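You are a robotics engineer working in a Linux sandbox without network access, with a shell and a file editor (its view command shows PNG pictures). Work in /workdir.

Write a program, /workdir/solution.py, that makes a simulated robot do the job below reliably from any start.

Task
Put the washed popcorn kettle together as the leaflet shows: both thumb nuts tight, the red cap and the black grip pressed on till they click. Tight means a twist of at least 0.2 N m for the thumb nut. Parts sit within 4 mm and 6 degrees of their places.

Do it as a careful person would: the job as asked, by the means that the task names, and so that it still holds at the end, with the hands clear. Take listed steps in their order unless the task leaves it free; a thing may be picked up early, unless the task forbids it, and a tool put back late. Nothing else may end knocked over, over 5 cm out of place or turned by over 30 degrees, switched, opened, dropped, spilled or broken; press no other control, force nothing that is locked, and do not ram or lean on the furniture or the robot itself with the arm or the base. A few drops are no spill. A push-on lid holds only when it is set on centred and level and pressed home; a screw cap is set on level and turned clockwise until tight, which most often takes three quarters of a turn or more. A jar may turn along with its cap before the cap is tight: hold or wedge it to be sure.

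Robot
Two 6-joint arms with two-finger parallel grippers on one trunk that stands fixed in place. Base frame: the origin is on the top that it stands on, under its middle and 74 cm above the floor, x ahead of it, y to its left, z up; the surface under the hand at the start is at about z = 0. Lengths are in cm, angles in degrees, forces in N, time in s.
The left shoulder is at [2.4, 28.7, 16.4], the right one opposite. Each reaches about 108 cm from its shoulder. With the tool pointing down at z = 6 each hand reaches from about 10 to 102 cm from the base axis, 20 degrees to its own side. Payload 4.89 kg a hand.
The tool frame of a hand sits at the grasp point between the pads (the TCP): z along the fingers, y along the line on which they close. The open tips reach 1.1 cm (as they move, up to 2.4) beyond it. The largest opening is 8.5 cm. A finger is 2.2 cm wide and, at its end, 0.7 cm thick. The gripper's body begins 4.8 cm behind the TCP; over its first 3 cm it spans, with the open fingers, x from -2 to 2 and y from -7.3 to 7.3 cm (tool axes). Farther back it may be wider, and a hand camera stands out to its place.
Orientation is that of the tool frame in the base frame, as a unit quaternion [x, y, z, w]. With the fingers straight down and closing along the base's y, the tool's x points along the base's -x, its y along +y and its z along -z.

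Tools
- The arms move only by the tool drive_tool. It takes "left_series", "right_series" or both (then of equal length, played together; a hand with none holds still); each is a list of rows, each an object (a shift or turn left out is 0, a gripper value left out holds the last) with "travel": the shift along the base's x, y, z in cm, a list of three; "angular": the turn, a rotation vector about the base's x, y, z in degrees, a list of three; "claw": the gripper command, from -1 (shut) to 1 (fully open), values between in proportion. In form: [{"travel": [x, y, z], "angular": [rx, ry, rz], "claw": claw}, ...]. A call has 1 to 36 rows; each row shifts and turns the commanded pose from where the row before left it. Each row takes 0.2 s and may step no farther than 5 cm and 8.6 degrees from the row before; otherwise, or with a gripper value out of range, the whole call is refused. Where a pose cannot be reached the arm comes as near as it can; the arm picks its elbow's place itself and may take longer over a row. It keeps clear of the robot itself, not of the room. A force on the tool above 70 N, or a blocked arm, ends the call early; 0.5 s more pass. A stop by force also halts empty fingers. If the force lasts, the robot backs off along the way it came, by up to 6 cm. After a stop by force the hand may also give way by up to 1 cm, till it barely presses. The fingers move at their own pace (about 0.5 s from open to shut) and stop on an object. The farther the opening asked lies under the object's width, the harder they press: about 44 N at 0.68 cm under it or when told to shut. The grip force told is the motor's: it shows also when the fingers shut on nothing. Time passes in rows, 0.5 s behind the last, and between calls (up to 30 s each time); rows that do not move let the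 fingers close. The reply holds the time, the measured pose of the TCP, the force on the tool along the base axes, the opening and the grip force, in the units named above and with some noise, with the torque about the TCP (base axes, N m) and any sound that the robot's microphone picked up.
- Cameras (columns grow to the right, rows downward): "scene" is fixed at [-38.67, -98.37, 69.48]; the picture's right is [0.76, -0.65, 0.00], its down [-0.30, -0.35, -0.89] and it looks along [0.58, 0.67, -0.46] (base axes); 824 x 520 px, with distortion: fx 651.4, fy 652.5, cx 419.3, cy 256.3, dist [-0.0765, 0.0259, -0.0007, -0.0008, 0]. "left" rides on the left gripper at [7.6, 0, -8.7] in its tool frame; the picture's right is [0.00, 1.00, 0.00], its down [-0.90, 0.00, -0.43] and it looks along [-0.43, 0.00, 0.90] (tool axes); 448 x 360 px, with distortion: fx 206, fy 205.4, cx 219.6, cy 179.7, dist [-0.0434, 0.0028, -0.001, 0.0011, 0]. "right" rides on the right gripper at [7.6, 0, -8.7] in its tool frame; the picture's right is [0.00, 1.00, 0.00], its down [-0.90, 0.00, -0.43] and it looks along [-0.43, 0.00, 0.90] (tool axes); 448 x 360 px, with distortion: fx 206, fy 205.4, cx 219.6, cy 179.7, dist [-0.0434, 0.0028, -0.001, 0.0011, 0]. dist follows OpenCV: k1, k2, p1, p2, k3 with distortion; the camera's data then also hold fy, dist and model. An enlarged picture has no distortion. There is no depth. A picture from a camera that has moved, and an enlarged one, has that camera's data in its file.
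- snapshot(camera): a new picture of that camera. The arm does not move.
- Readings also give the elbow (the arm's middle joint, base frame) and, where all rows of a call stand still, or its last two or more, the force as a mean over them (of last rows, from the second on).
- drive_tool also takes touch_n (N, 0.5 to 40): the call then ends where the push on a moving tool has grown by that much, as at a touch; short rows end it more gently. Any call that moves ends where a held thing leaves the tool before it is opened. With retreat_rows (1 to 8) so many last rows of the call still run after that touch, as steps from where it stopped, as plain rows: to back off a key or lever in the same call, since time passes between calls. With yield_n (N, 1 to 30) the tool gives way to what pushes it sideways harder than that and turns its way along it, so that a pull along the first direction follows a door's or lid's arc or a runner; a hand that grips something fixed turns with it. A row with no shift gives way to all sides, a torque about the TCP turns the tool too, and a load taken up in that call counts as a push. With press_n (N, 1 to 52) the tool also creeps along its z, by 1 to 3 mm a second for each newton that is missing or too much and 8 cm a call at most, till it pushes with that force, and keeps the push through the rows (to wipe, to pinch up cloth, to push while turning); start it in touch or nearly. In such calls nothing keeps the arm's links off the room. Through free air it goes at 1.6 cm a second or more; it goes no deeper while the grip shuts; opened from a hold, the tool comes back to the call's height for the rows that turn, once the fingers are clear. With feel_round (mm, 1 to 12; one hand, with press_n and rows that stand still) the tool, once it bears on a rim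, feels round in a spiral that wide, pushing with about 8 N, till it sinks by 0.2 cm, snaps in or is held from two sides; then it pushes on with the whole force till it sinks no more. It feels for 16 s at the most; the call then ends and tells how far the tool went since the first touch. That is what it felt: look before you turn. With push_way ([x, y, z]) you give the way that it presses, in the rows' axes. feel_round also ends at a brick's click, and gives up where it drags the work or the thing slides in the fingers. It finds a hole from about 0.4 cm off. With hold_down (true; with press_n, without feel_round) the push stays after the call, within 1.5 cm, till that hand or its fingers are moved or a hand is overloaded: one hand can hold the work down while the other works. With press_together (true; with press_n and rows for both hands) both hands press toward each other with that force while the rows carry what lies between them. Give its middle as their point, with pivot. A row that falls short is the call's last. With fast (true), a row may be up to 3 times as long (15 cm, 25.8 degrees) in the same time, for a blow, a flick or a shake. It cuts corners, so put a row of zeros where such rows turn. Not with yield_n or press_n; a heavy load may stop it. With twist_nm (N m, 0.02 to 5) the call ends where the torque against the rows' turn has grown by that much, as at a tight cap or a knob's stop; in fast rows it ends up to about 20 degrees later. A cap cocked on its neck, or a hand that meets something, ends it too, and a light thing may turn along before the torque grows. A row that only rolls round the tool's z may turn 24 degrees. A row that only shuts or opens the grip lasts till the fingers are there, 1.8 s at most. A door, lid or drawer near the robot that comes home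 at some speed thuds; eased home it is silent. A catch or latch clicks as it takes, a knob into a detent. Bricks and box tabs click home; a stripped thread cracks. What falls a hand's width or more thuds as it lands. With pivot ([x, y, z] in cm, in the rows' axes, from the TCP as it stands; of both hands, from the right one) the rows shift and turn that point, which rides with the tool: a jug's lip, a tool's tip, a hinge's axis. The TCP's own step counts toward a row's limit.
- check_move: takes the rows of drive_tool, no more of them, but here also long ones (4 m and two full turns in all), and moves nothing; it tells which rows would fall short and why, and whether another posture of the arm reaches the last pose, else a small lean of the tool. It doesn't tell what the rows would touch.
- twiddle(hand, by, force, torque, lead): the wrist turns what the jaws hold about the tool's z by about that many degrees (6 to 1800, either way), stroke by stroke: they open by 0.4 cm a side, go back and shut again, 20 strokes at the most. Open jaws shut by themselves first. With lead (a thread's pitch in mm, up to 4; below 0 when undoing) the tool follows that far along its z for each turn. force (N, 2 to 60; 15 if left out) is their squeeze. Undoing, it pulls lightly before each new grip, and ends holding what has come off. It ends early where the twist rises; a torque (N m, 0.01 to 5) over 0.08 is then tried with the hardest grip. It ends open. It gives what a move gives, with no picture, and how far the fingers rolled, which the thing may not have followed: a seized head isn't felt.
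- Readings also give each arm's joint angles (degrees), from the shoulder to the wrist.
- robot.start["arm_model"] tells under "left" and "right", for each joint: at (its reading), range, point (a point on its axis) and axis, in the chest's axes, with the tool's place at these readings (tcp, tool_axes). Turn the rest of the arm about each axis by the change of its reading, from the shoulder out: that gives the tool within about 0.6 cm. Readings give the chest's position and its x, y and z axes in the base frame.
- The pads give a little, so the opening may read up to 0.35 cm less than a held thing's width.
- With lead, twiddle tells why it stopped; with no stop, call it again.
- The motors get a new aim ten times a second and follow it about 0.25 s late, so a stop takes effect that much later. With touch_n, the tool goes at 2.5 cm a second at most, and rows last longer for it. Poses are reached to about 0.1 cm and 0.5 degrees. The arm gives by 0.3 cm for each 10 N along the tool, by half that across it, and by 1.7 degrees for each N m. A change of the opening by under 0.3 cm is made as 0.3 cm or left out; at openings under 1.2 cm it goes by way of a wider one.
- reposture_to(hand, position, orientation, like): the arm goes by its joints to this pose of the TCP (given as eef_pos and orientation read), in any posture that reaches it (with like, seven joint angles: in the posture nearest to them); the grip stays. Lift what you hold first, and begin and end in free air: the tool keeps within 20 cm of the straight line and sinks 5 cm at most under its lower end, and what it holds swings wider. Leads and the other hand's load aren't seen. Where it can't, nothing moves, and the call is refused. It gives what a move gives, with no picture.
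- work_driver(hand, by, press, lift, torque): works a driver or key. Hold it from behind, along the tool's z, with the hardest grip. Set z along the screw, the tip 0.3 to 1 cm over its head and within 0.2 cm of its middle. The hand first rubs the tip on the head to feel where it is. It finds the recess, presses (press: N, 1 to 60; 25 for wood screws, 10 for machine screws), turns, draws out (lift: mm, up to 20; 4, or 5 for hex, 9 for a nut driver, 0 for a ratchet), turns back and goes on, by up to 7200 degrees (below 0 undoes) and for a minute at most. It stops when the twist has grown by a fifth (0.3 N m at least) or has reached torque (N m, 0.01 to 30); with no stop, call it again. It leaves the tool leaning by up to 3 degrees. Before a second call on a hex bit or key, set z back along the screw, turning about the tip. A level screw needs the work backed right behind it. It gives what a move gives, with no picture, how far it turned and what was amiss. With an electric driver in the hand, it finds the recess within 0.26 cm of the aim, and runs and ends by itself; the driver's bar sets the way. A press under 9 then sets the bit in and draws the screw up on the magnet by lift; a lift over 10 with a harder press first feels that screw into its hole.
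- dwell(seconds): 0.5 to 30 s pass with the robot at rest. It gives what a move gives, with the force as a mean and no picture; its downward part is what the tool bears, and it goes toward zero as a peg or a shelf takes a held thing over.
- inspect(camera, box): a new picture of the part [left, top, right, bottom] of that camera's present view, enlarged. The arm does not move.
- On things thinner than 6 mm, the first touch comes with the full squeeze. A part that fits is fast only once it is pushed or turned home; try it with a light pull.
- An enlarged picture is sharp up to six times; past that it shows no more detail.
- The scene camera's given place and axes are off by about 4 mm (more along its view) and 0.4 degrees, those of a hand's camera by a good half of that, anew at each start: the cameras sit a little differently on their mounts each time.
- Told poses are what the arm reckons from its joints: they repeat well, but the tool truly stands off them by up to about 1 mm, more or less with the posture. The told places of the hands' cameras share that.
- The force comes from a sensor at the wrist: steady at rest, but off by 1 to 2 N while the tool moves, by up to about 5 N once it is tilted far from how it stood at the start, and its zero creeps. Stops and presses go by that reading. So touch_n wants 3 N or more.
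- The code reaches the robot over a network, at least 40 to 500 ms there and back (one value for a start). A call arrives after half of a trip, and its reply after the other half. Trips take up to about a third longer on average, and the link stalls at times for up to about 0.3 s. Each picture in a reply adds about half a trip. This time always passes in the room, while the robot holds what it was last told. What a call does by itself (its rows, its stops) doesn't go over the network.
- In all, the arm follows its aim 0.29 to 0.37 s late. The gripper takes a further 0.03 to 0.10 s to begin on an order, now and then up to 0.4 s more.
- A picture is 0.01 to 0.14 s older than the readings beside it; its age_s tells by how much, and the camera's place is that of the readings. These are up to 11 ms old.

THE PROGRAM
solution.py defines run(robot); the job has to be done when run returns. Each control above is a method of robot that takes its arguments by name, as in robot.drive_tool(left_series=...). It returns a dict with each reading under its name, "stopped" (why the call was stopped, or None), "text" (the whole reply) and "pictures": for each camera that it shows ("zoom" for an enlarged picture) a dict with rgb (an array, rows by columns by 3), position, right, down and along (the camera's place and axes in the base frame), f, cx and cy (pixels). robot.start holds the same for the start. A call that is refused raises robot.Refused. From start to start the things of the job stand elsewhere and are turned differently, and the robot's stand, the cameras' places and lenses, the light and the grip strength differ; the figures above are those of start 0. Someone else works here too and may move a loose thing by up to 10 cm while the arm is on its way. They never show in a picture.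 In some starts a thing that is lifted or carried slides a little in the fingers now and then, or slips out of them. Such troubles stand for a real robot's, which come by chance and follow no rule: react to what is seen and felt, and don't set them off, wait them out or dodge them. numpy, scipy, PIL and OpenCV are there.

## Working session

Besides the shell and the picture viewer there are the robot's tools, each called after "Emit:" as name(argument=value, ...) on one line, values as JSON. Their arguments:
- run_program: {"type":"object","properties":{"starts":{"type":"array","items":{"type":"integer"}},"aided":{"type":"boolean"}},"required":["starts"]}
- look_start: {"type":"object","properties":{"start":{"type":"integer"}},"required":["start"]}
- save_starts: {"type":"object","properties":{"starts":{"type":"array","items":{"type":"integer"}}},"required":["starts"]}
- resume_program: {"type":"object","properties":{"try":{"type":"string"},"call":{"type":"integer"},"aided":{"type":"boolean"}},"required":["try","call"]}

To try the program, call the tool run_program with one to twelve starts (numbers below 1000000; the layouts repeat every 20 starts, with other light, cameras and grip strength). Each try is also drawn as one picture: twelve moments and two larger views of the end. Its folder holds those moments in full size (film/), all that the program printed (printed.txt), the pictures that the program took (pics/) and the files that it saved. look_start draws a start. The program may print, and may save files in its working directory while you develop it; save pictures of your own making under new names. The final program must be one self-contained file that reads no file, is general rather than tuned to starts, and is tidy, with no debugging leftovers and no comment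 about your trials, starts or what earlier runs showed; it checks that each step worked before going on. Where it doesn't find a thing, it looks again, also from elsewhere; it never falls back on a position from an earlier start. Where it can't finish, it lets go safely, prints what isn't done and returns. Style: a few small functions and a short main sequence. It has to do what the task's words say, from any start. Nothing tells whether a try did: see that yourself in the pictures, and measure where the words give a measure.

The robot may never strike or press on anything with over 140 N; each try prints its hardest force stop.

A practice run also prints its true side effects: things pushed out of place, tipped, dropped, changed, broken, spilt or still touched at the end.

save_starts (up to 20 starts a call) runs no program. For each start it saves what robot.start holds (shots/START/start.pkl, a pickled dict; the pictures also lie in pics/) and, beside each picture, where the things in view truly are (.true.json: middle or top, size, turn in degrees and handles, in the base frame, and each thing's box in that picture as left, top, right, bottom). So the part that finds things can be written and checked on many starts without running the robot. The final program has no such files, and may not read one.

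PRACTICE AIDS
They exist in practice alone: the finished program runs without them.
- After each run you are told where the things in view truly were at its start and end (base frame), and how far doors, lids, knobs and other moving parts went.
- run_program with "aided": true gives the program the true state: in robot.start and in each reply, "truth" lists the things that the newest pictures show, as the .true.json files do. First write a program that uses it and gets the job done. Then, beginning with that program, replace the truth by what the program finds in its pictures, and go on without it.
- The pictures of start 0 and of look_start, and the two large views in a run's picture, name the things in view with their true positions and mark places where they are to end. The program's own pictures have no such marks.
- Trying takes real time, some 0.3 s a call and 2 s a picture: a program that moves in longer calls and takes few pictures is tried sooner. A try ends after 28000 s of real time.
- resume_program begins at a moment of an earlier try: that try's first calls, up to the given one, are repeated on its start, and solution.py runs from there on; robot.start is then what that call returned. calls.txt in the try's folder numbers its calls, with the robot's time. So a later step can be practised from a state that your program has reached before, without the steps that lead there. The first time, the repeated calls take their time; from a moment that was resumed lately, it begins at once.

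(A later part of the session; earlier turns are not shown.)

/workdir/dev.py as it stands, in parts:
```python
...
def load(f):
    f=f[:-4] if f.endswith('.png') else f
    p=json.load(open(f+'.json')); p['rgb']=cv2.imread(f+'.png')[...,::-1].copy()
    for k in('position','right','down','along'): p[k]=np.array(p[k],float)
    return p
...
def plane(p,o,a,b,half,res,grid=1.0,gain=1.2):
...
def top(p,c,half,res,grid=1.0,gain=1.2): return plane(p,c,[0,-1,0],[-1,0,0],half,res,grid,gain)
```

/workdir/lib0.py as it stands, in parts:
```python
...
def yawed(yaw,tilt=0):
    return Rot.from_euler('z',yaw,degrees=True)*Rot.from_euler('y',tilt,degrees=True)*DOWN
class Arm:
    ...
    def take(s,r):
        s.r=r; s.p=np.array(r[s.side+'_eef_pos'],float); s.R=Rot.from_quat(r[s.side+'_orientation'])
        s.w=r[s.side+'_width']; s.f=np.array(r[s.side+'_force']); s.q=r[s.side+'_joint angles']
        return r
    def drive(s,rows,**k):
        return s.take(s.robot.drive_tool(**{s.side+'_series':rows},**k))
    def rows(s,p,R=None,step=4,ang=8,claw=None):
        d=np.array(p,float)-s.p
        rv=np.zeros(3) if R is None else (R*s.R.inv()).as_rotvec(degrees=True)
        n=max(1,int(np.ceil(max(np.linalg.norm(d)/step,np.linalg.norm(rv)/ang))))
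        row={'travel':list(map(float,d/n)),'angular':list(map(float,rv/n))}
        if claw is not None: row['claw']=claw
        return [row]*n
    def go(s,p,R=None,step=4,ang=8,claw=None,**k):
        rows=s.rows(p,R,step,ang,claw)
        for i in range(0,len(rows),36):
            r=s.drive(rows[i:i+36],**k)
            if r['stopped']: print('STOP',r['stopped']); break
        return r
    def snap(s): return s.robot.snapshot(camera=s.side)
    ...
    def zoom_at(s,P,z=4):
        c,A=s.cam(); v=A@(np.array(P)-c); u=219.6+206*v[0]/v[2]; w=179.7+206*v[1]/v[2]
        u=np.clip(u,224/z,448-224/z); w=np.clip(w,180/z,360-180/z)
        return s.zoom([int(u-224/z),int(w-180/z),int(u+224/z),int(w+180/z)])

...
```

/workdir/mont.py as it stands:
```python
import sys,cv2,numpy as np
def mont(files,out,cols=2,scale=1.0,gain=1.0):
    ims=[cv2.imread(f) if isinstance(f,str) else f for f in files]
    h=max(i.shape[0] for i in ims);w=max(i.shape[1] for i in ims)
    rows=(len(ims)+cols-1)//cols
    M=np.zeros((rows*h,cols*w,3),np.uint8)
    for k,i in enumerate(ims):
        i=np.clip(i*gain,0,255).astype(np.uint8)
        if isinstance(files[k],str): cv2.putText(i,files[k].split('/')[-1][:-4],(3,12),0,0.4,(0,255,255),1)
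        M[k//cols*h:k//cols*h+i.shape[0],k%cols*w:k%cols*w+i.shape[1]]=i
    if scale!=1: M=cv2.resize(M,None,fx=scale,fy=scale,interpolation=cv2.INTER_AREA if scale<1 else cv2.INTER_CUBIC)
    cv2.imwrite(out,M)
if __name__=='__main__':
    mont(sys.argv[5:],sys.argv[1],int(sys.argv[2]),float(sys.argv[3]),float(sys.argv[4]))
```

View /tmp/a.png

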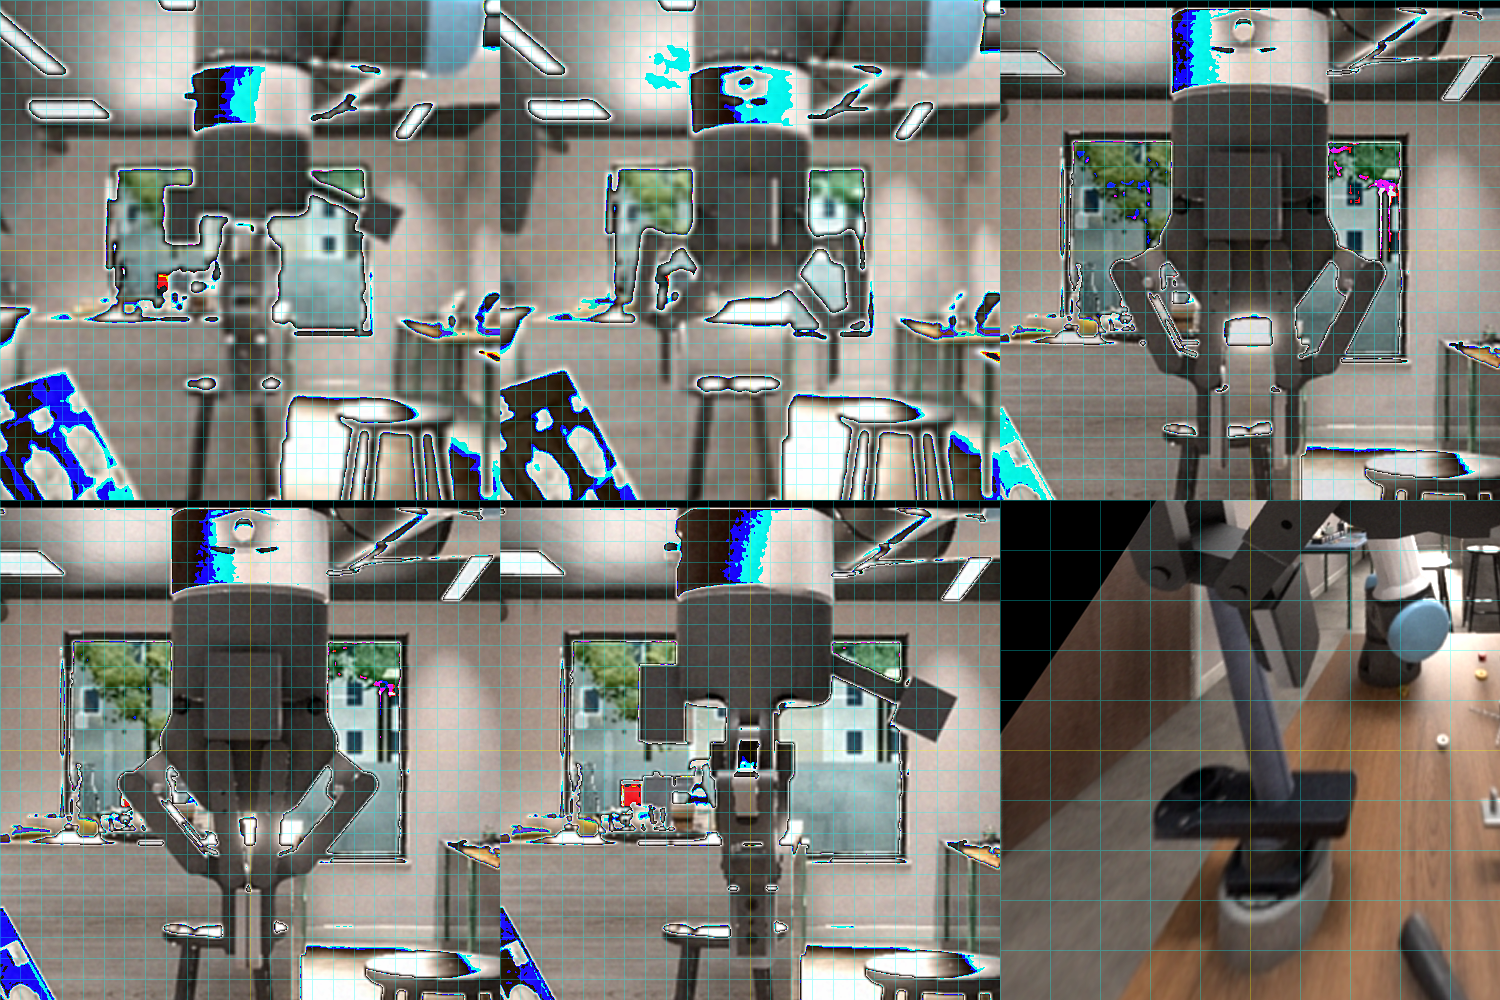

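```bash
cd /workdir; sed -i 's/im\*gain/im*float(gain)/' dev.py; cat > kin.py <<'EOF'
import numpy as np
from scipy.spatial.transform import Rotation as Rot
UP=np.array([0,0,1.])
SH=np.array([6,-42,16.4]); A2,A3,D4,D5,D6=42.5,39.25,13.4,10.0,24.2
LO=np.array([-170,-95,2,-66,-170,-175.]); HI=np.array([170,112,164,273,170,175.])
def frames(q):
    q=np.radians(np.atleast_2d(q)); c,s=np.cos,np.sin
    h,a,b,w,v,r=[q[:,i:i+1] for i in range(6)]
    e=np.hstack([c(h),s(h),0*h]); n=np.cross(UP,e); phi=a+b-w
    elbow=SH+A2*(s(a)*e+c(a)*UP); wrist=elbow+A3*(s(a+b)*e+c(a+b)*UP)
    d=c(phi)*e-s(phi)*UP; t=s(v)*(-s(phi)*e-c(phi)*UP)+c(v)*n
    x=-c(r)*d-s(r)*np.cross(t,d)
    p=wrist+D4*n+D5*d+D6*t
    return n,elbow,wrist,d,p,np.stack([x,np.cross(t,x),t],-1)
def ik(p,R,back=False,flip=False):
    p=np.atleast_2d(p); R=R.reshape(-1,3,3); t,x=R[:,:,2],R[:,:,0]
    W=p-D6*t-SH
    with np.errstate(invalid='ignore'):
        o=np.arcsin(D4/np.hypot(W[:,0],W[:,1])); h=np.arctan2(W[:,1],W[:,0])-(np.pi-o if back else o)
        e=np.stack([np.cos(h),np.sin(h),0*h],1); n=np.cross(UP,e); dot=lambda a,b:(a*b).sum(1)
        v=np.arccos(np.clip(dot(t,n),-1,1))*(-1 if flip else 1)
        phi=np.arctan2(-dot(t,e)*np.sign(v),-t[:,2]*np.sign(v))
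        d=np.cos(phi)[:,None]*e-np.sin(phi)[:,None]*UP
        w=W-D5*d; u,z=dot(w,e),w[:,2]
        b=np.arccos((u*u+z*z-A2**2-A3**2)/(2*A2*A3))
        a=np.arctan2(u,z)-np.arctan2(A3*np.sin(b),A2+A3*np.cos(b))
        r=np.arctan2(-dot(x,np.cross(t,d)),-dot(x,d))
    q=np.degrees(np.stack([h,a,b,a+b-phi,v,r],1))
    mid=(LO+HI)/2
    return (q-mid+180)%360-180+mid
M=np.diag([1,-1,1.])
def caps(q):
    n,el,wr,d,p,R=frames(q); S=SH+0*n; x,y,t=R[:,:,0],R[:,:,1],R[:,:,2]; W=wr+D4*n+D5*d
    up=(el-S)/A2; fo=(wr-el)/A3
    return dict(base=(S-16*UP,S-14*UP,7.5),shoulder=(S-10*UP,S+2*UP,6),lift=(S+3.8*n,S+15.8*n,6),upper=(S+13.8*n,S+13.8*n+40*up,5),
      elbow=(el+2.7*n,el+14.7*n,5.5),fore=(el+.7*n+fo,wr+.7*n,3.8),w1=(wr-1.3*n,wr+12.7*n,4),w2=(W-11*d,W+d,4),w3=(W-2*t,W+6*t,4),
      body=(p-16*t,p-10*t,4),cam=(p+8.3*x-9.9*t,p+4*x-11.5*t,1.8),box=(p-3.5*x-10*t,p-3.5*x-10.5*t,2.4),knuckle=(p-5.5*t-5*y,p-5.5*t+5*y,2.3),
      f1=(p+4.9*y-4*t,p+4.6*y+.3*t,1.2),f2=(p-4.9*y-4*t,p-4.6*y+.3*t,1.2))
def segd(a,b):
    s=np.linspace(0,1,40)[:,None,None]; P=a[0]+s*(a[1]-a[0]); v=b[1]-b[0]
    k=np.clip(((P-b[0])*v).sum(-1)/(v*v).sum(-1),0,1)
    return np.linalg.norm(P-b[0]-k[...,None]*v,axis=-1).min(0)-a[2]-b[2]
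EOF
cat > /tmp/t.py <<'EOF'
import sys; sys.path.insert(0,'/workdir')
from kin import *
import pickle,re,collections
o=pickle.load(open('/workdir/runs/009_start0/probe.pkl','rb'))
q6=lambda q:np.delete(q,2)
for side in('right','left'):
    r=[x for x in o if x[0]==side][0][1]; q=q6(r[side+'_joint angles']); f=frames(q); print(f[4],r[side+'_eef_pos'],f[5].round(2)[0].tolist(),ik(f[4],f[5]),q)
POST=dict(pbase=(np.array([[-3,0,0.]]),np.array([[-3,0,5.]]),5.3),pbr=(np.array([[-10,0,12.]]),np.array([[5.5,0,12.]]),2.8),pole=(np.array([[-1,0,12.]]),np.array([[-23,0,95.]]),2))
def mind(side,q,oq):
    A=caps(q); B={k:(v[0]@M,v[1]@M,v[2]) for k,v in caps(oq).items()}; D={}
    for a in('w1','w2','w3','body','cam','box','knuckle','f1','f2','fore'):
        for b in('base','shoulder','lift','upper','fore'):
            if a=='fore' and b in('upper','fore') or a in('w1','w2') and b=='fore': continue
            D[a,b]=segd(A[a],A[b])[0]
    for a in A:
        for b in POST: D[a,b]=segd(A[a],POST[b])[0]
        for b in B: D[a,'o_'+b]=segd(A[a],B[b])[0]
    k=min(D,key=D.get); return k,D[k]
res=collections.defaultdict(list); okd=[]
for side,r,pts,text,qr,ql in o:
    Mm=M if side=='left' else np.eye(3); oq=q6(qr if side=='left' else ql)
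    m=re.search(r'row (\d): the arm would meet (.*?); short by ([\d.]+) cm',text)
    P=[(np.array(r[side+'_eef_pos']),Rot.from_quat(r[side+'_orientation']))]+[(p,Rot.from_quat(q)) for p,q in pts]
    if m:
        k=int(m[1]); a,b=P[k-1],P[k]; fr=1-float(m[3])/np.linalg.norm(b[0]-a[0])
        p=a[0]+fr*(b[0]-a[0]); R=Rot.from_rotvec(fr*(b[1]*a[1].inv()).as_rotvec())*a[1]
    elif 'every' in text: p,R=P[2]
    else: continue
    q=ik(Mm@p,Mm@R.as_matrix()@Mm)
    if np.isnan(q).any(): continue
    k2,d=mind(side,q,oq)
    (res[k2] if m else okd).append(round(d,1) if m else (round(d,1),k2))
for k,v in sorted(res.items(),key=lambda kv:-len(kv[1])): print(k,len(v),np.percentile(v,[0,25,50,75,100]).round(1))
print([(float(a),b) for a,b in sorted(okd)[:25]])
EOF
python3 /tmp/t.py
```

```text
[[ 40.08926147 -35.01759267  30.04616975]] [40.03, -34.98, 30.0] [[-1.0, -0.0, 0.0], [-0.0, 1.0, 0.0], [-0.0, 0.0, -1.0]] [[-11.3 -23.9 115.4  91.6  89.7 -11.5]] [-11.3 -23.9 115.4  91.6  89.7 -11.5]
[[ 45.06362376 -32.03307496  41.86541238]] [45.01, 32.03, 41.87] [[-1.0, -0.0, 0.0], [-0.0, 1.0, -0.0], [-0.0, -0.0, -1.0]] [[ -5.1 -14.1  91.7  77.7  90.   -5.2]] [ -5.1 -14.1  91.7  77.7  90.   -5.2]
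('f1', 'lift') 36 [1.3 2.  2.2 2.4 2.8]
('f2', 'lift') 29 [1.2 1.9 2.2 2.4 3.9]
('w2', 'o_elbow') 26 [0.9 2.1 2.8 3.1 4. ]
('w2', 'o_w2') 26 [-0.7 -0.5 -0.3 -0.2  0.7]
('knuckle', 'pole') 23 [-0.6  1.2  1.5  2.   2.7]
('w3', 'o_elbow') 22 [2.7 3.  3.5 3.9 5.1]
('cam', 'o_upper') 21 [-0.7 -0.4  1.2  2.1  4.1]
('elbow', 'pole') 18 [0.4 0.9 1.2 1.5 2.2]
('w2', 'pole') 17 [-1.1  0.9  1.1  1.2  1.7]
('cam', 'pole') 15 [-0.5  0.4  0.8  1.   7.2]
('cam', 'lift') 14 [0.4 1.4 1.9 2.1 2.2]
('f1', 'o_upper') 14 [-0.3  0.2  1.2  1.8  3.5]
('f2', 'o_upper') 12 [-0.1  0.3  0.4  1.9  2.9]
('w3', 'pole') 10 [0.7 1.2 1.4 1.5 1.8]
('knuckle', 'lift') 9 [1.3 2.2 2.8 3.2 3.9]
('f1', 'pole') 8 [0.2 0.6 0.8 1.2 1.9]
('knuckle', 'o_upper') 8 [0.5 0.8 1.1 1.5 2.3]
('f1', 'o_lift') 8 [1.1 1.3 2.  2.5 2.8]
('f2', 'o_lift') 7 [1.  1.6 2.8 2.8 3.1]
('w3', 'o_w2') 6 [0.  0.2 0.6 0.7 1. ]
('f2', 'shoulder') 5 [1.6 2.1 2.2 3.  3.3]
('w1', 'shoulder') 5 [3.7 3.8 3.9 3.9 3.9]
('f1', 'base') 5 [2.6 3.  3.1 3.5 3.7]
('w3', 'o_upper') 5 [-0.3  1.5  1.9  3.5  3.9]
('f1', 'shoulder') 4 [1.7 2.1 2.5 3.  3.8]
('box', 'lift') 4 [2.6 2.7 3.  3.2 3.2]
('box', 'o_upper') 4 [1.8 3.  3.4 3.9 5.1]
('f2', 'pole') 3 [-0.1  0.2  0.5  0.8  1.1]
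('body', 'o_knuckle') 3 [-2.1 -1.9 -1.7 -1.4 -1. ]
('knuckle', 'pbr') 3 [-3.  -2.8 -2.6 -1.8 -0.9]
('box', 'pole') 2 [0.6 0.6 0.7 0.8 0.8]
('f2', 'base') 2 [3.3 3.4 3.4 3.5 3.6]
('f1', 'pbr') 2 [-2.5 -2.3 -2.2 -2.  -1.8]
('cam', 'o_knuckle') 2 [-3.4 -2.5 -1.5 -0.6  0.3]
('f1', 'upper') 1 [2.5 2.5 2.5 2.5 2.5]
('w2', 'o_upper') 1 [4.9 4.9 4.9 4.9 4.9]
('knuckle', 'o_elbow') 1 [5.1 5.1 5.1 5.1 5.1]
('body', 'pole') 1 [1.1 1.1 1.1 1.1 1.1]
('w2', 'o_body') 1 [1.1 1.1 1.1 1.1 1.1]
('w2', 'o_w3') 1 [-0.2 -0.2 -0.2 -0.2 -0.2]
('knuckle', 'o_cam') 1 [-0.4 -0.4 -0.4 -0.4 -0.4]
('cam', 'o_box') 1 [-2.1 -2.1 -2.1 -2.1 -2.1]
('w2', 'o_fore') 1 [-0. -0. -0. -0. -0.]
('box', 'o_knuckle') 1 [-2.8 -2.8 -2.8 -2.8 -2.8]
('knuckle', 'o_lift') 1 [2.6 2.6 2.6 2.6 2.6]
('w2', 'o_cam') 1 [2.4 2.4 2.4 2.4 2.4]
('body', 'o_f1') 1 [-3. -3. -3. -3. -3.]
('f2', 'o_shoulder') 1 [3.5 3.5 3.5 3.5 3.5]
('f2', 'pbr') 1 [-0.9 -0.9 -0.9 -0.9 -0.9]
('cam', 'o_shoulder') 1 [2.4 2.4 2.4 2.4 2.4]
[(-0.1, ('f1', 'pbr')), (0.1, ('w2', 'pbr')), (0.3, ('f1', 'pbr')), (0.5, ('body', 'pbr')), (0.6, ('f1', 'pole')), (0.7, ('cam', 'pole')), (0.7, ('w2', 'pbr')), (0.8, ('w2', 'pbr')), (1.0, ('cam', 'pbr')), (1.0, ('cam', 'pole')), (1.2, ('cam', 'lift')), (1.3, ('cam', 'lift')), (1.3, ('f1', 'pole')), (1.5, ('w2', 'pbr')), (1.6, ('f1', 'pbr')), (1.7, ('knuckle', 'pole')), (1.8, ('cam', 'pole')), (1.9, ('w2', 'pbr')), (2.1, ('cam', 'lift')), (2.2, ('f1', 'shoulder')), (2.3, ('f2', 'pole')), (2.4, ('cam', 'lift')), (2.4, ('f1', 'base')), (2.4, ('f2', 'shoulder')), (2.4, ('w2', 'pole'))]
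```

```bash
cd /workdir; cat lib0.py > solution.py; cat >> solution.py <<'EOF'
import re
def chk(a,pts):
    p,R=a.p,a.R; rows=[]
    for q,S in pts:
        rows.append({'travel':list(map(float,np.array(q)-p)),'angular':list(map(float,(S*R.inv()).as_rotvec(degrees=True)))}); p,R=np.array(q,float),S
    return a.robot.check_move(**{a.side+'_series':rows})
def run(robot):
    L,R=Arm(robot,'left'),Arm(robot,'right')
    L.go([45,32,42]); R.go([45,-40,42]); R.go([40,-55,25],yawed(-30,20))
    B=np.array([6,-42,0.])
    for claw in (1,-0.3,-1):
        R.drive([{'claw':claw}]*4)
        print('claw',claw,R.w)
        for b in (-40,):
          u=np.array([np.cos(np.radians(b)),np.sin(np.radians(b)),0])
          for z in (2.2,5):
            for roll in (0,90,170):
                line=[]
                for tilt in (20,30,40,50,60,70):
                    S=yawed(b,tilt)*Rot.from_euler('z',roll,degrees=True)
                    S0=yawed(b,tilt)*Rot.from_euler('z',roll/2,degrees=True)
                    t=chk(R,[(B+30*u+[0,0,15],S0),(B+25*u+[0,0,z],S),(B+17*u+[0,0,z],S),(B+5*u+[0,0,z],S)])['text']
                    m=re.search(r'row (\d): (.*?); short by ([\d.]+) cm',t)
                    line.append(f"{ {1:30,2:25,3:17,4:5}[int(m[1])]+float(m[3]):.1f}{'' if 'body' in m[2] else '*'}" if m else 'ok')
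                print(' z',z,'roll',roll,line)
EOF
```

```text
(no output)
```

Emit:
run_program(starts=[0])

```text
start 0: the program ran to its end; ended at 34 s after 114 calls; force stops 0; side effects: none; picture: runs/010_start0/film.png
truly, at the start (base frame, cm): inner pot middle [54.0, 12.7, 4.1], turned -177.0 degrees; stirrer middle [29.0, -25.0, 6.3], turned -65.0 degrees; crossbar middle [46.3, -32.7, 1.7], turned -91.0 degrees; spacer middle [34.2, -45.7, 0.8], turned 179.0 degrees; half lid middle [21.1, 32.3, 1.5], turned -81.0 degrees; half lid middle [36.2, 25.0, 1.5], turned -83.0 degrees; shaft bush middle [36.5, -39.2, 0.7], turned 169.0 degrees; drive gear middle [35.5, 45.9, 0.8], turned 143.0 degrees; thumb nut middle [26.9, -37.7, 0.8], turned -99.0 degrees; shaft cap middle [28.6, -46.0, 0.9], turned 119.0 degrees; handle grip middle [15.3, 5.6, 1.3], turned 49.0 degrees; kettle leaflet middle [62.4, -26.1, 13.3], turned -92.0 degrees; wooden rest middle [46.3, -32.7, 0.7], turned -91.0 degrees; ristretto pod carton middle [85.5, -46.0, 5.0], turned 93.0 degrees; lungo pod carton middle [85.5, -35.0, 5.0], turned 88.0 degrees; decaf pod carton middle [85.5, -24.0, 5.0], turned 95.0 degrees
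truly, at the end (base frame, cm): inner pot middle [54.0, 12.7, 4.1], turned -177.0 degrees; stirrer middle [29.0, -25.0, 6.3], turned -65.0 degrees; crossbar middle [46.3, -32.7, 1.7], turned -91.0 degrees; spacer middle [34.2, -45.7, 0.8], turned 179.0 degrees; half lid middle [21.1, 32.3, 1.5], turned -81.0 degrees; half lid middle [36.2, 25.0, 1.5], turned -83.0 degrees; shaft bush middle [36.5, -39.2, 0.7], turned 169.0 degrees; drive gear middle [35.5, 45.9, 0.8], turned 143.0 degrees; thumb nut middle [26.9, -37.7, 0.8], turned -99.0 degrees; shaft cap middle [28.6, -46.0, 0.9], turned 119.0 degrees; handle grip middle [15.3, 5.6, 1.3], turned 49.0 degrees; wooden rest middle [46.3, -32.7, 0.7], turned -91.0 degrees; kettle leaflet middle [62.4, -26.1, 13.3], turned -92.0 degrees
claw 1 8.52
 z 2.2 roll 0 ['15.6', '12.3', '10.0', '10.0', '9.9', '10.0']
 z 2.2 roll 90 ['15.6', '14.6', '14.2', '13.7', '13.1', '12.5']
 z 2.2 roll 170 ['15.5', '11.5', '11.0', '11.1', '11.4', '11.1']
 z 5 roll 0 ['14.9', '12.6', '11.0', '11.0', '11.0', '10.9']
 z 5 roll 90 ['15.0', '14.6', '14.2', '13.7', '12.9', '9.4']
 z 5 roll 170 ['14.7', '12.6', '11.6', '11.5', '11.4', '11.1']
claw -0.3 2.96
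 z 2.2 roll 0 ['15.6', '12.3', '10.5', '10.4', '10.4', '10.4']
 z 2.2 roll 90 ['15.6', '12.6', '12.5', '12.6', '12.5', '12.7']
 z 2.2 roll 170 ['15.5', '11.5', '10.5', '10.5', '10.6', '11.0']
 z 5 roll 0 ['14.9', '12.6', '12.4', '12.5', '12.5', '12.5']
 z 5 roll 90 ['14.5', '12.9', '13.0', '13.0', '12.9', '12.7']
 z 5 roll 170 ['14.5', '12.3', '12.1', '12.2', '12.4', '12.5']
claw -1 0.0
 z 2.2 roll 0 ['15.6', '12.3', '10.1', '10.0', '10.0', '10.1']
 z 2.2 roll 90 ['15.6', '11.6', '10.6', '10.4', '10.4', '10.6']
 z 2.2 roll 170 ['15.5', '11.5', '10.0', '10.0', '9.9', '10.0']
 z 5 roll 0 ['14.9', '12.6', '12.0', '12.1', '12.2', '12.2']
 z 5 roll 90 ['14.5', '12.3', '11.7', '12.0', '12.1', '12.2']
 z 5 roll 170 ['14.1', '11.9', '12.0', '12.1', '12.2', '12.2']
```

```bash
cd /workdir; python3 - <<'EOF'
import pickle,numpy as np
from scipy.spatial.transform import Rotation as Rot
for s in range(0,20,4):
    st=pickle.load(open(f'shots/{s}/start.pkl','rb'))
    for c in('left','right'):
        p=st['pictures'][c]; R=Rot.from_quat(st[c+'_orientation']).as_matrix()
        print(s,c,(R.T@(p['position']-st[c+'_eef_pos'])).round(2),(R.T@p['along']).round(3),(R.T@p['right']).round(3),p['f'],p['cx'],p['cy'],p['dist'][:2])
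EOF
cat lib0.py > solution.py; cat >> solution.py <<'EOF'
def run(robot):
    L,R=Arm(robot,'left'),Arm(robot,'right')
    cmd=R.p.copy(); C=R.R
    def rel(d,n=1,rv=(0,0,0),still=0):
        nonlocal cmd,C
        cmd=cmd+np.array(d); C=Rot.from_rotvec(rv,degrees=True)*C
        R.drive([{'travel':[x/n for x in d],'angular':[x/n for x in rv]}]*n+[{}]*still)
        o=[(R.p-cmd).round(2),(R.R*C.inv()).as_rotvec(degrees=True).round(2)]
        R.take(robot.dwell(seconds=0.5)); o+=[(R.p-cmd).round(2),(R.R*C.inv()).as_rotvec(degrees=True).round(2)]
        p=R.snap()['pictures']['right']
        print(d,rv,*o,R.R.inv().apply(p['position']-R.p).round(2),R.f)
    rel([-20,0,0],5); rel([0,20,0],5); rel([0,0,-5],5); rel([.1,0,0]); rel([.05,0,0]); rel([-.05,0,0]);rel([-.1,0,0]); rel([0,.1,0]); rel([0,-.1,0]); rel([0,0,0],12,(0,0,90)); rel([0,0,0],12,(0,0,-90),3);rel([0,0,0],1,(0,0,-.5));rel([0,0,0],1,(0,.3,0)); rel([0,0,-1],2)
    for c in (0,-0.3,-.4,-0.5,-0.6,-0.8,-0.9,-1):
        R.drive([{'claw':c}]); print(c,R.w,R.r['right_grip_force'],R.r['t'])
    print(R.r.keys())
EOF
```

```text
0 left [ 7.53 -0.01 -8.76] [-0.43   0.001  0.903] [ 0.     1.    -0.001] 206.0 219.6 179.7 [-0.0434  0.0028]
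0 right [ 7.4   0.01 -8.62] [-0.43   0.001  0.903] [ 0.     1.    -0.001] 206.0 219.6 179.7 [-0.0434  0.0028]
4 left [ 7.52 -0.01 -8.82] [-0.431 -0.002  0.902] [-0.     1.     0.002] 206.0 219.6 179.7 [-0.0434  0.0028]
4 right [ 7.4   0.05 -8.64] [-0.431 -0.     0.902] [-0.001  1.     0.   ] 206.0 219.6 179.7 [-0.0434  0.0028]
8 left [ 7.52 -0.   -8.77] [-0.43  -0.     0.903] [-0.002  1.    -0.   ] 206.0 219.6 179.7 [-0.0434  0.0028]
8 right [ 7.4   0.05 -8.61] [-0.431  0.001  0.902] [-0.001  1.    -0.001] 206.0 219.6 179.7 [-0.0434  0.0028]
12 left [ 7.51  0.02 -8.8 ] [-0.431  0.     0.902] [-0.  1. -0.] 206.0 219.6 179.7 [-0.0434  0.0028]
12 right [ 7.39  0.04 -8.58] [-0.432  0.001  0.902] [ 0.     1.    -0.001] 206.0 219.6 179.7 [-0.0434  0.0028]
16 left [ 7.52  0.   -8.78] [-0.43   0.     0.903] [-0.001  1.    -0.001] 206.0 219.6 179.7 [-0.0434  0.0028]
16 right [ 7.41  0.03 -8.6 ] [-0.431  0.     0.902] [-0.002  1.    -0.001] 206.0 219.6 179.7 [-0.0434  0.0028]
```

Emit:
run_program(starts=[0])

```text
start 0: the program ran to its end; ended at 53 s after 50 calls; force stops 0; side effects: none; picture: runs/011_start0/film.png
truly, at the start (base frame, cm): inner pot middle [54.0, 12.7, 4.1], turned -177.0 degrees; stirrer middle [29.0, -25.0, 6.3], turned -65.0 degrees; crossbar middle [46.3, -32.7, 1.7], turned -91.0 degrees; spacer middle [34.2, -45.7, 0.8], turned 179.0 degrees; half lid middle [21.1, 32.3, 1.5], turned -81.0 degrees; half lid middle [36.2, 25.0, 1.5], turned -83.0 degrees; shaft bush middle [36.5, -39.2, 0.7], turned 169.0 degrees; drive gear middle [35.5, 45.9, 0.8], turned 143.0 degrees; thumb nut middle [26.9, -37.7, 0.8], turned -99.0 degrees; shaft cap middle [28.6, -46.0, 0.9], turned 119.0 degrees; handle grip middle [15.3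, 5.6, 1.3], turned 49.0 degrees; kettle leaflet middle [62.4, -26.1, 13.3], turned -92.0 degrees; wooden rest middle [46.3, -32.7, 0.7], turned -91.0 degrees; ristretto pod carton middle [85.5, -46.0, 5.0], turned 93.0 degrees; lungo pod carton middle [85.5, -35.0, 5.0], turned 88.0 degrees; decaf pod carton middle [85.5, -24.0, 5.0], turned 95.0 degrees
truly, at the end (base frame, cm): inner pot middle [54.0, 12.7, 4.1], turned -177.0 degrees; stirrer middle [29.0, -25.0, 6.3], turned -65.0 degrees; crossbar middle [46.3, -32.7, 1.7], turned -91.0 degrees; spacer middle [34.2, -45.7, 0.8], turned 179.0 degrees; half lid middle [21.1, 32.3, 1.5], turned -81.0 degrees; half lid middle [36.2, 25.0, 1.5], turned -83.0 degrees; shaft bush middle [36.5, -39.2, 0.7], turned 169.0 degrees; drive gear middle [35.5, 45.9, 0.8], turned 143.0 degrees; thumb nut middle [26.9, -37.7, 0.8], turned -99.0 degrees; shaft cap middle [28.6, -46.0, 0.9], turned 119.0 degrees; wooden rest middle [46.3, -32.7, 0.7], turned -91.0 degrees; kettle leaflet middle [62.4, -26.1, 13.3], turned -92.0 degrees; kettle shell middle [32.2, -2.0, 6.2], turned -90.0 degrees
[-20, 0, 0] (0, 0, 0) [-0.02  0.04 -0.07] [ 0.11 -0.34  0.  ] [ 0.03  0.04 -0.04] [0. 0. 0.] [ 7.38  0.   -8.62] [0.3 0.5 0.1]
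[0, 20, 0] (0, 0, 0) [-0.01  0.02  0.07] [-0.23  0.    0.  ] [-0.02  0.04  0.05] [0.11 0.   0.  ] [ 7.38  0.05 -8.59] [-0.4 -0.3  0.5]
[0, 0, -5] (0, 0, 0) [0.   0.01 0.02] [0. 0. 0.] [0.   0.01 0.02] [0. 0. 0.] [ 7.43  0.04 -8.6 ] [0.  0.2 0.4]
[0.1, 0, 0] (0, 0, 0) [ 0.05  0.02 -0.01] [0. 0. 0.] [ 0.04  0.01 -0.01] [0. 0. 0.] [ 7.42  0.05 -8.62] [0.  0.2 0.6]
[0.05, 0, 0] (0, 0, 0) [-0.01  0.01 -0.01] [0. 0. 0.] [-0.01  0.01 -0.01] [0. 0. 0.] [ 7.42  0.05 -8.62] [0.  0.1 0.4]
[-0.05, 0, 0] (0, 0, 0) [ 0.04  0.01 -0.01] [0. 0. 0.] [ 0.04  0.02 -0.01] [0. 0. 0.] [ 7.42  0.04 -8.62] [-0.2  0.2  0.3]
[-0.1, 0, 0] (0, 0, 0) [-0.02  0.01 -0.01] [0. 0. 0.] [-0.02  0.01 -0.01] [0. 0. 0.] [ 7.4   0.03 -8.63] [-0.3 -0.1  0.4]
[0, 0.1, 0] (0, 0, 0) [0.08 0.   0.  ] [0. 0. 0.] [0.08 0.   0.  ] [0. 0. 0.] [ 7.41  0.01 -8.6 ] [-0.2 -0.1  0.4]
[0, -0.1, 0] (0, 0, 0) [-0.01  0.01  0.01] [0.11 0.   0.  ] [-0.01  0.02  0.  ] [0. 0. 0.] [ 7.41  0.01 -8.59] [-0.2  0.3  0. ]
[0, 0, 0] (0, 0, 90) [-0.01  0.03 -0.02] [0.08 0.08 0.  ] [-0.01  0.03 -0.01] [ 0.08  0.08 -0.16] [ 7.4   0.04 -8.6 ] [-0.2  0.3  0.2]
[0, 0, 0] (0, 0, -90) [-0.02  0.03  0.03] [ 0.11 -0.11 -0.11] [-0.02  0.03  0.04] [ 0.11 -0.11 -0.11] [ 7.37  0.03 -8.59] [ 0.2 -0.2  0.2]
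[0, 0, 0] (0, 0, -0.5) [-0.02  0.03  0.03] [ 0.11 -0.12 -0.07] [-0.02  0.03  0.03] [ 0.11 -0.12 -0.07] [ 7.39  0.05 -8.62] [-0.2 -0.1  0. ]
[0, 0, 0] (0, 0.3, 0) [-0.02  0.03  0.03] [ 0.11 -0.42 -0.07] [-0.02  0.03  0.03] [ 0.11 -0.42 -0.07] [ 7.39  0.05 -8.62] [-0.2 -0.2 -0.1]
[0, 0, -1] (0, 0, 0) [-0.01  0.05 -0.01] [ 0.11 -0.3  -0.07] [-0.02  0.04  0.  ] [ 0.11 -0.42 -0.07] [ 7.37  0.05 -8.6 ] [-0.2  0.2  0.9]
0 4.28 0.1 44.8
-0.3 2.96 0.0 46.0
-0.4 2.56 0.0 47.2
-0.5 2.16 0.0 48.5
-0.6 1.68 0.1 49.5
-0.8 0.76 0.0 50.5
-0.9 0.52 0.0 52.2
-1 0.0 33.1 53.4
dict_keys(['stopped', 'text', 't', 'left_eef_pos', 'left_orientation', 'left_force', 'left_mean force', 'left_wrist_torque', 'left_width', 'left_grip_force', 'left_joint angles', 'left_elbow', 'right_eef_pos', 'right_orientation', 'right_force', 'right_mean force', 'right_wrist_torque', 'right_width', 'right_grip_force', 'right_joint angles', 'right_elbow', "right joints allow a turn about the tool's z of", 'chest position', 'chest axes', 'pictures'])
```

```bash
cd /workdir; head -14 $(ls -d runs/*|tail -1)/printed.txt
```

```text
[-20, 0, 0] (0, 0, 0) [-0.02  0.04 -0.07] [ 0.11 -0.34  0.  ] [ 0.03  0.04 -0.04] [0. 0. 0.] [ 7.38  0.   -8.62] [0.3 0.5 0.1]
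[0, 20, 0] (0, 0, 0) [-0.01  0.02  0.07] [-0.23  0.    0.  ] [-0.02  0.04  0.05] [0.11 0.   0.  ] [ 7.38  0.05 -8.59] [-0.4 -0.3  0.5]
[0, 0, -5] (0, 0, 0) [0.   0.01 0.02] [0. 0. 0.] [0.   0.01 0.02] [0. 0. 0.] [ 7.43  0.04 -8.6 ] [0.  0.2 0.4]
[0.1, 0, 0] (0, 0, 0) [ 0.05  0.02 -0.01] [0. 0. 0.] [ 0.04  0.01 -0.01] [0. 0. 0.] [ 7.42  0.05 -8.62] [0.  0.2 0.6]
[0.05, 0, 0] (0, 0, 0) [-0.01  0.01 -0.01] [0. 0. 0.] [-0.01  0.01 -0.01] [0. 0. 0.] [ 7.42  0.05 -8.62] [0.  0.1 0.4]
[-0.05, 0, 0] (0, 0, 0) [ 0.04  0.01 -0.01] [0. 0. 0.] [ 0.04  0.02 -0.01] [0. 0. 0.] [ 7.42  0.04 -8.62] [-0.2  0.2  0.3]
[-0.1, 0, 0] (0, 0, 0) [-0.02  0.01 -0.01] [0. 0. 0.] [-0.02  0.01 -0.01] [0. 0. 0.] [ 7.4   0.03 -8.63] [-0.3 -0.1  0.4]
[0, 0.1, 0] (0, 0, 0) [0.08 0.   0.  ] [0. 0. 0.] [0.08 0.   0.  ] [0. 0. 0.] [ 7.41  0.01 -8.6 ] [-0.2 -0.1  0.4]
[0, -0.1, 0] (0, 0, 0) [-0.01  0.01  0.01] [0.11 0.   0.  ] [-0.01  0.02  0.  ] [0. 0. 0.] [ 7.41  0.01 -8.59] [-0.2  0.3  0. ]
[0, 0, 0] (0, 0, 90) [-0.01  0.03 -0.02] [0.08 0.08 0.  ] [-0.01  0.03 -0.01] [ 0.08  0.08 -0.16] [ 7.4   0.04 -8.6 ] [-0.2  0.3  0.2]
[0, 0, 0] (0, 0, -90) [-0.02  0.03  0.03] [ 0.11 -0.11 -0.11] [-0.02  0.03  0.04] [ 0.11 -0.11 -0.11] [ 7.37  0.03 -8.59] [ 0.2 -0.2  0.2]
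[0, 0, 0] (0, 0, -0.5) [-0.02  0.03  0.03] [ 0.11 -0.12 -0.07] [-0.02  0.03  0.03] [ 0.11 -0.12 -0.07] [ 7.39  0.05 -8.62] [-0.2 -0.1  0. ]
[0, 0, 0] (0, 0.3, 0) [-0.02  0.03  0.03] [ 0.11 -0.42 -0.07] [-0.02  0.03  0.03] [ 0.11 -0.42 -0.07] [ 7.39  0.05 -8.62] [-0.2 -0.2 -0.1]
[0, 0, -1] (0, 0, 0) [-0.01  0.05 -0.01] [ 0.11 -0.3  -0.07] [-0.02  0.04  0.  ] [ 0.11 -0.42 -0.07] [ 7.37  0.05 -8.6 ] [-0.2  0.2  0.9]
```

```bash
cd /workdir; cat lib0.py > solution.py; cat >> solution.py <<'EOF'
def run(robot):
    L,R=Arm(robot,'left'),Arm(robot,'right')
    L.go([L.p[0],L.p[1],40]); R.go([R.p[0],R.p[1],40])
    L.go([42,32,38]); R.go([42,-40,38])
    K=None
    for a in (R,L):
        if K is None:
            a.go([38,-10,30]); K=[np.array(t['centre'])*[1,1,0]+[2.8,0,0] for t in a.snap()['truth'] if t['name']=='kettle shell'][0]
        out=[]
        for d,yaw in (([0,0,17],0),([0,0,17],90),([0,0,17],-90),([8,0,22],0),([3,7,28],0),([3,-7,28],0)):
            a.go(K+d,yawed(yaw)); a.drive([{}]*2)
            out.append(a.snap()['pictures'][a.side])
            for P,z in (([0,0,1.5],3),([0,10.4,10.5],4),([0,-10.4,10.5],4),([-13,0,7.5],4)):
                out.append(a.zoom_at(K+P,z)['pictures']['zoom'])
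        pickle.dump((K,out),open(a.side+'.pkl','wb'))
        a.go([42,32 if a is L else -40,38])
EOF
```

```text
(no output)
```

Emit:
run_program(starts=[40,45], aided=true)

```text
start 40: the program ran to its end; ended at 82 s after 92 calls; force stops 0; side effects: none; picture: runs/012_start40/film.png
truly, at the start (base frame, cm): inner pot middle [54.0, 12.7, 4.1], turned -177.0 degrees; stirrer middle [29.0, -25.0, 6.3], turned -65.0 degrees; crossbar middle [46.3, -32.7, 1.7], turned -91.0 degrees; spacer middle [34.2, -45.7, 0.8], turned 179.0 degrees; half lid middle [21.1, 32.3, 1.5], turned -81.0 degrees; spacer middle [17.4, -18.5, 0.8], turned 4.0 degrees; half lid middle [36.2, 25.0, 1.5], turned -83.0 degrees; shaft bush middle [36.5, -39.2, 0.7], turned 169.0 degrees; drive gear middle [35.5, 45.9, 0.8], turned 143.0 degrees; thumb nut middle [26.9, -37.7, 0.8], turned -99.0 degrees; shaft cap middle [28.6, -46.0, 0.9], turned 119.0 degrees; handle grip middle [15.3, 5.6, 1.3], turned 49.0 degrees; kettle leaflet middle [62.4, -26.1, 13.3], turned -92.0 degrees; wooden rest middle [46.3, -32.7, 0.7], turned -91.0 degrees; kettle shell middle [32.2, -2.0, 6.2], turned -90.0 degrees
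truly, at the end (base frame, cm): inner pot middle [54.0, 12.7, 4.1], turned -177.0 degrees; stirrer middle [29.0, -25.0, 6.3], turned -65.0 degrees; crossbar middle [46.3, -32.7, 1.7], turned -91.0 degrees; spacer middle [34.2, -45.7, 0.8], turned 179.0 degrees; half lid middle [21.1, 32.3, 1.5], turned -81.0 degrees; spacer middle [17.4, -18.5, 0.8], turned 4.0 degrees; half lid middle [36.2, 25.0, 1.5], turned -83.0 degrees; shaft bush middle [36.5, -39.2, 0.7], turned 169.0 degrees; drive gear middle [35.5, 45.9, 0.8], turned 143.0 degrees; thumb nut middle [26.9, -37.7, 0.8], turned -99.0 degrees; shaft cap middle [28.6, -46.0, 0.9], turned 119.0 degrees; handle grip middle [15.3, 5.6, 1.3], turned 49.0 degrees; kettle leaflet middle [62.4, -26.1, 13.3], turned -92.0 degrees; wooden rest middle [46.3, -32.7, 0.7], turned -91.0 degrees

start 45: the program ran to its end; ended at 73 s after 92 calls; force stops 0; side effects: none; picture: runs/012_start45/film.png
truly, at the start (base frame, cm): inner pot middle [55.8, 8.1, 4.1], turned -80.0 degrees; stirrer middle [22.0, -41.2, 6.3], turned 166.0 degrees; crossbar middle [40.3, -29.9, 1.7], turned -90.0 degrees; spacer middle [45.7, -46.4, 0.8], turned -165.0 degrees; half lid middle [7.3, 27.2, 1.5], turned -155.0 degrees; spacer middle [20.7, -27.3, 0.8], turned 98.0 degrees; half lid middle [27.3, 20.8, 1.5], turned -79.0 degrees; shaft bush middle [31.9, -56.7, 0.7], turned 76.0 degrees; drive gear middle [40.0, 31.9, 0.8], turned 169.0 degrees; thumb nut middle [20.0, -58.3, 0.8], turned -86.0 degrees; thumb nut middle [28.2, -27.3, 0.8], turned -11.0 degrees; shaft cap middle [42.0, -8.0, 0.9], turned 80.0 degrees; handle grip middle [20.0, 39.1, 1.3], turned -20.0 degrees; kettle leaflet middle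 [59.7, -24.8, 13.3], turned -90.0 degrees; pod stand leaflet middle [83.6, 27.0, 13.3], turned 90.0 degrees; lungo pod carton middle [80.5, -35.0, 5.0], turned 88.0 degrees
truly, at the end (base frame, cm): inner pot middle [55.8, 8.1, 4.1], turned -80.0 degrees; stirrer middle [22.0, -41.2, 6.3], turned 166.0 degrees; crossbar middle [40.3, -29.9, 1.7], turned -90.0 degrees; spacer middle [45.7, -46.4, 0.8], turned -165.0 degrees; half lid middle [7.3, 27.2, 1.5], turned -155.0 degrees; spacer middle [20.7, -27.3, 0.8], turned 98.0 degrees; half lid middle [27.3, 20.8, 1.5], turned -79.0 degrees; shaft bush middle [31.9, -56.7, 0.7], turned 76.0 degrees; drive gear middle [40.0, 31.9, 0.8], turned 169.0 degrees; thumb nut middle [20.0, -58.3, 0.8], turned -86.0 degrees; thumb nut middle [28.2, -27.3, 0.8], turned -11.0 degrees; shaft cap middle [42.0, -8.0, 0.9], turned 80.0 degrees; kettle leaflet middle [59.7, -24.8, 13.3], turned -90.0 degrees; wooden rest middle [40.3, -29.9, 0.7], turned -90.0 degrees
```

```bash
cd /workdir; python3 - <<'EOF'
from dev import *; from mont import mont
import pickle
K,o=pickle.load(open('runs/012_start40/right.pkl','rb'))
ims=[p['rgb'][...,::-1].copy() for p in o[:5]+o[5:10]+o[15:20]]
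mont(ims,'/tmp/a.png',5,0.8)
EOF
```

```text
(no output)
```

View /tmp/a.png

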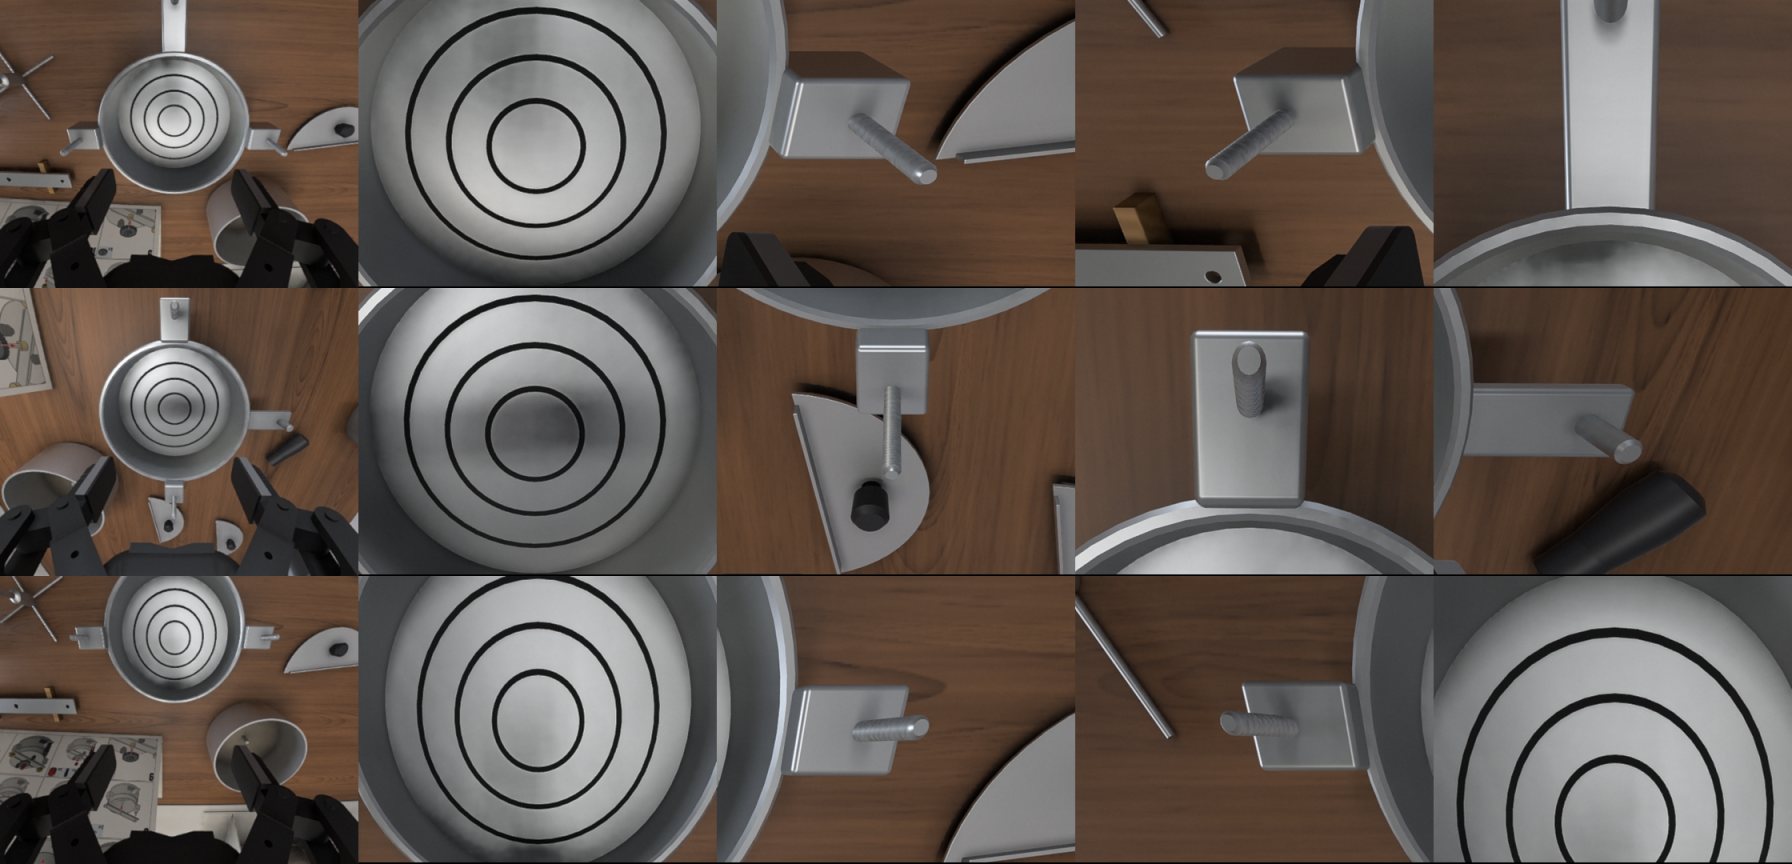

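```bash
cd /workdir
python3 - <<'EOF'
from dev import *; from mont import mont
import pickle
K,o=pickle.load(open('runs/012_start40/right.pkl','rb'))
ims=[top(o[16],K+[0,0,1.5],7,.028,1),top(o[15],K+[0,0,7],10,.04,1),top(o[8],K+[0,-10.4,9],2.5,.01,.5),top(o[4],K+[-12,0,6.5],2.5,.01,.5),
 plane(o[9],K+[-13.2,0,7],[1,0,0],[0,0,-1],2.5,.01,.5),plane(o[2],K+[0,10.4,10],[0,-1,0],[0,0,-1],2.5,.01,.5)]
mont(ims,'/tmp/a.png',3)
EOF
```

```text
(no output)
```

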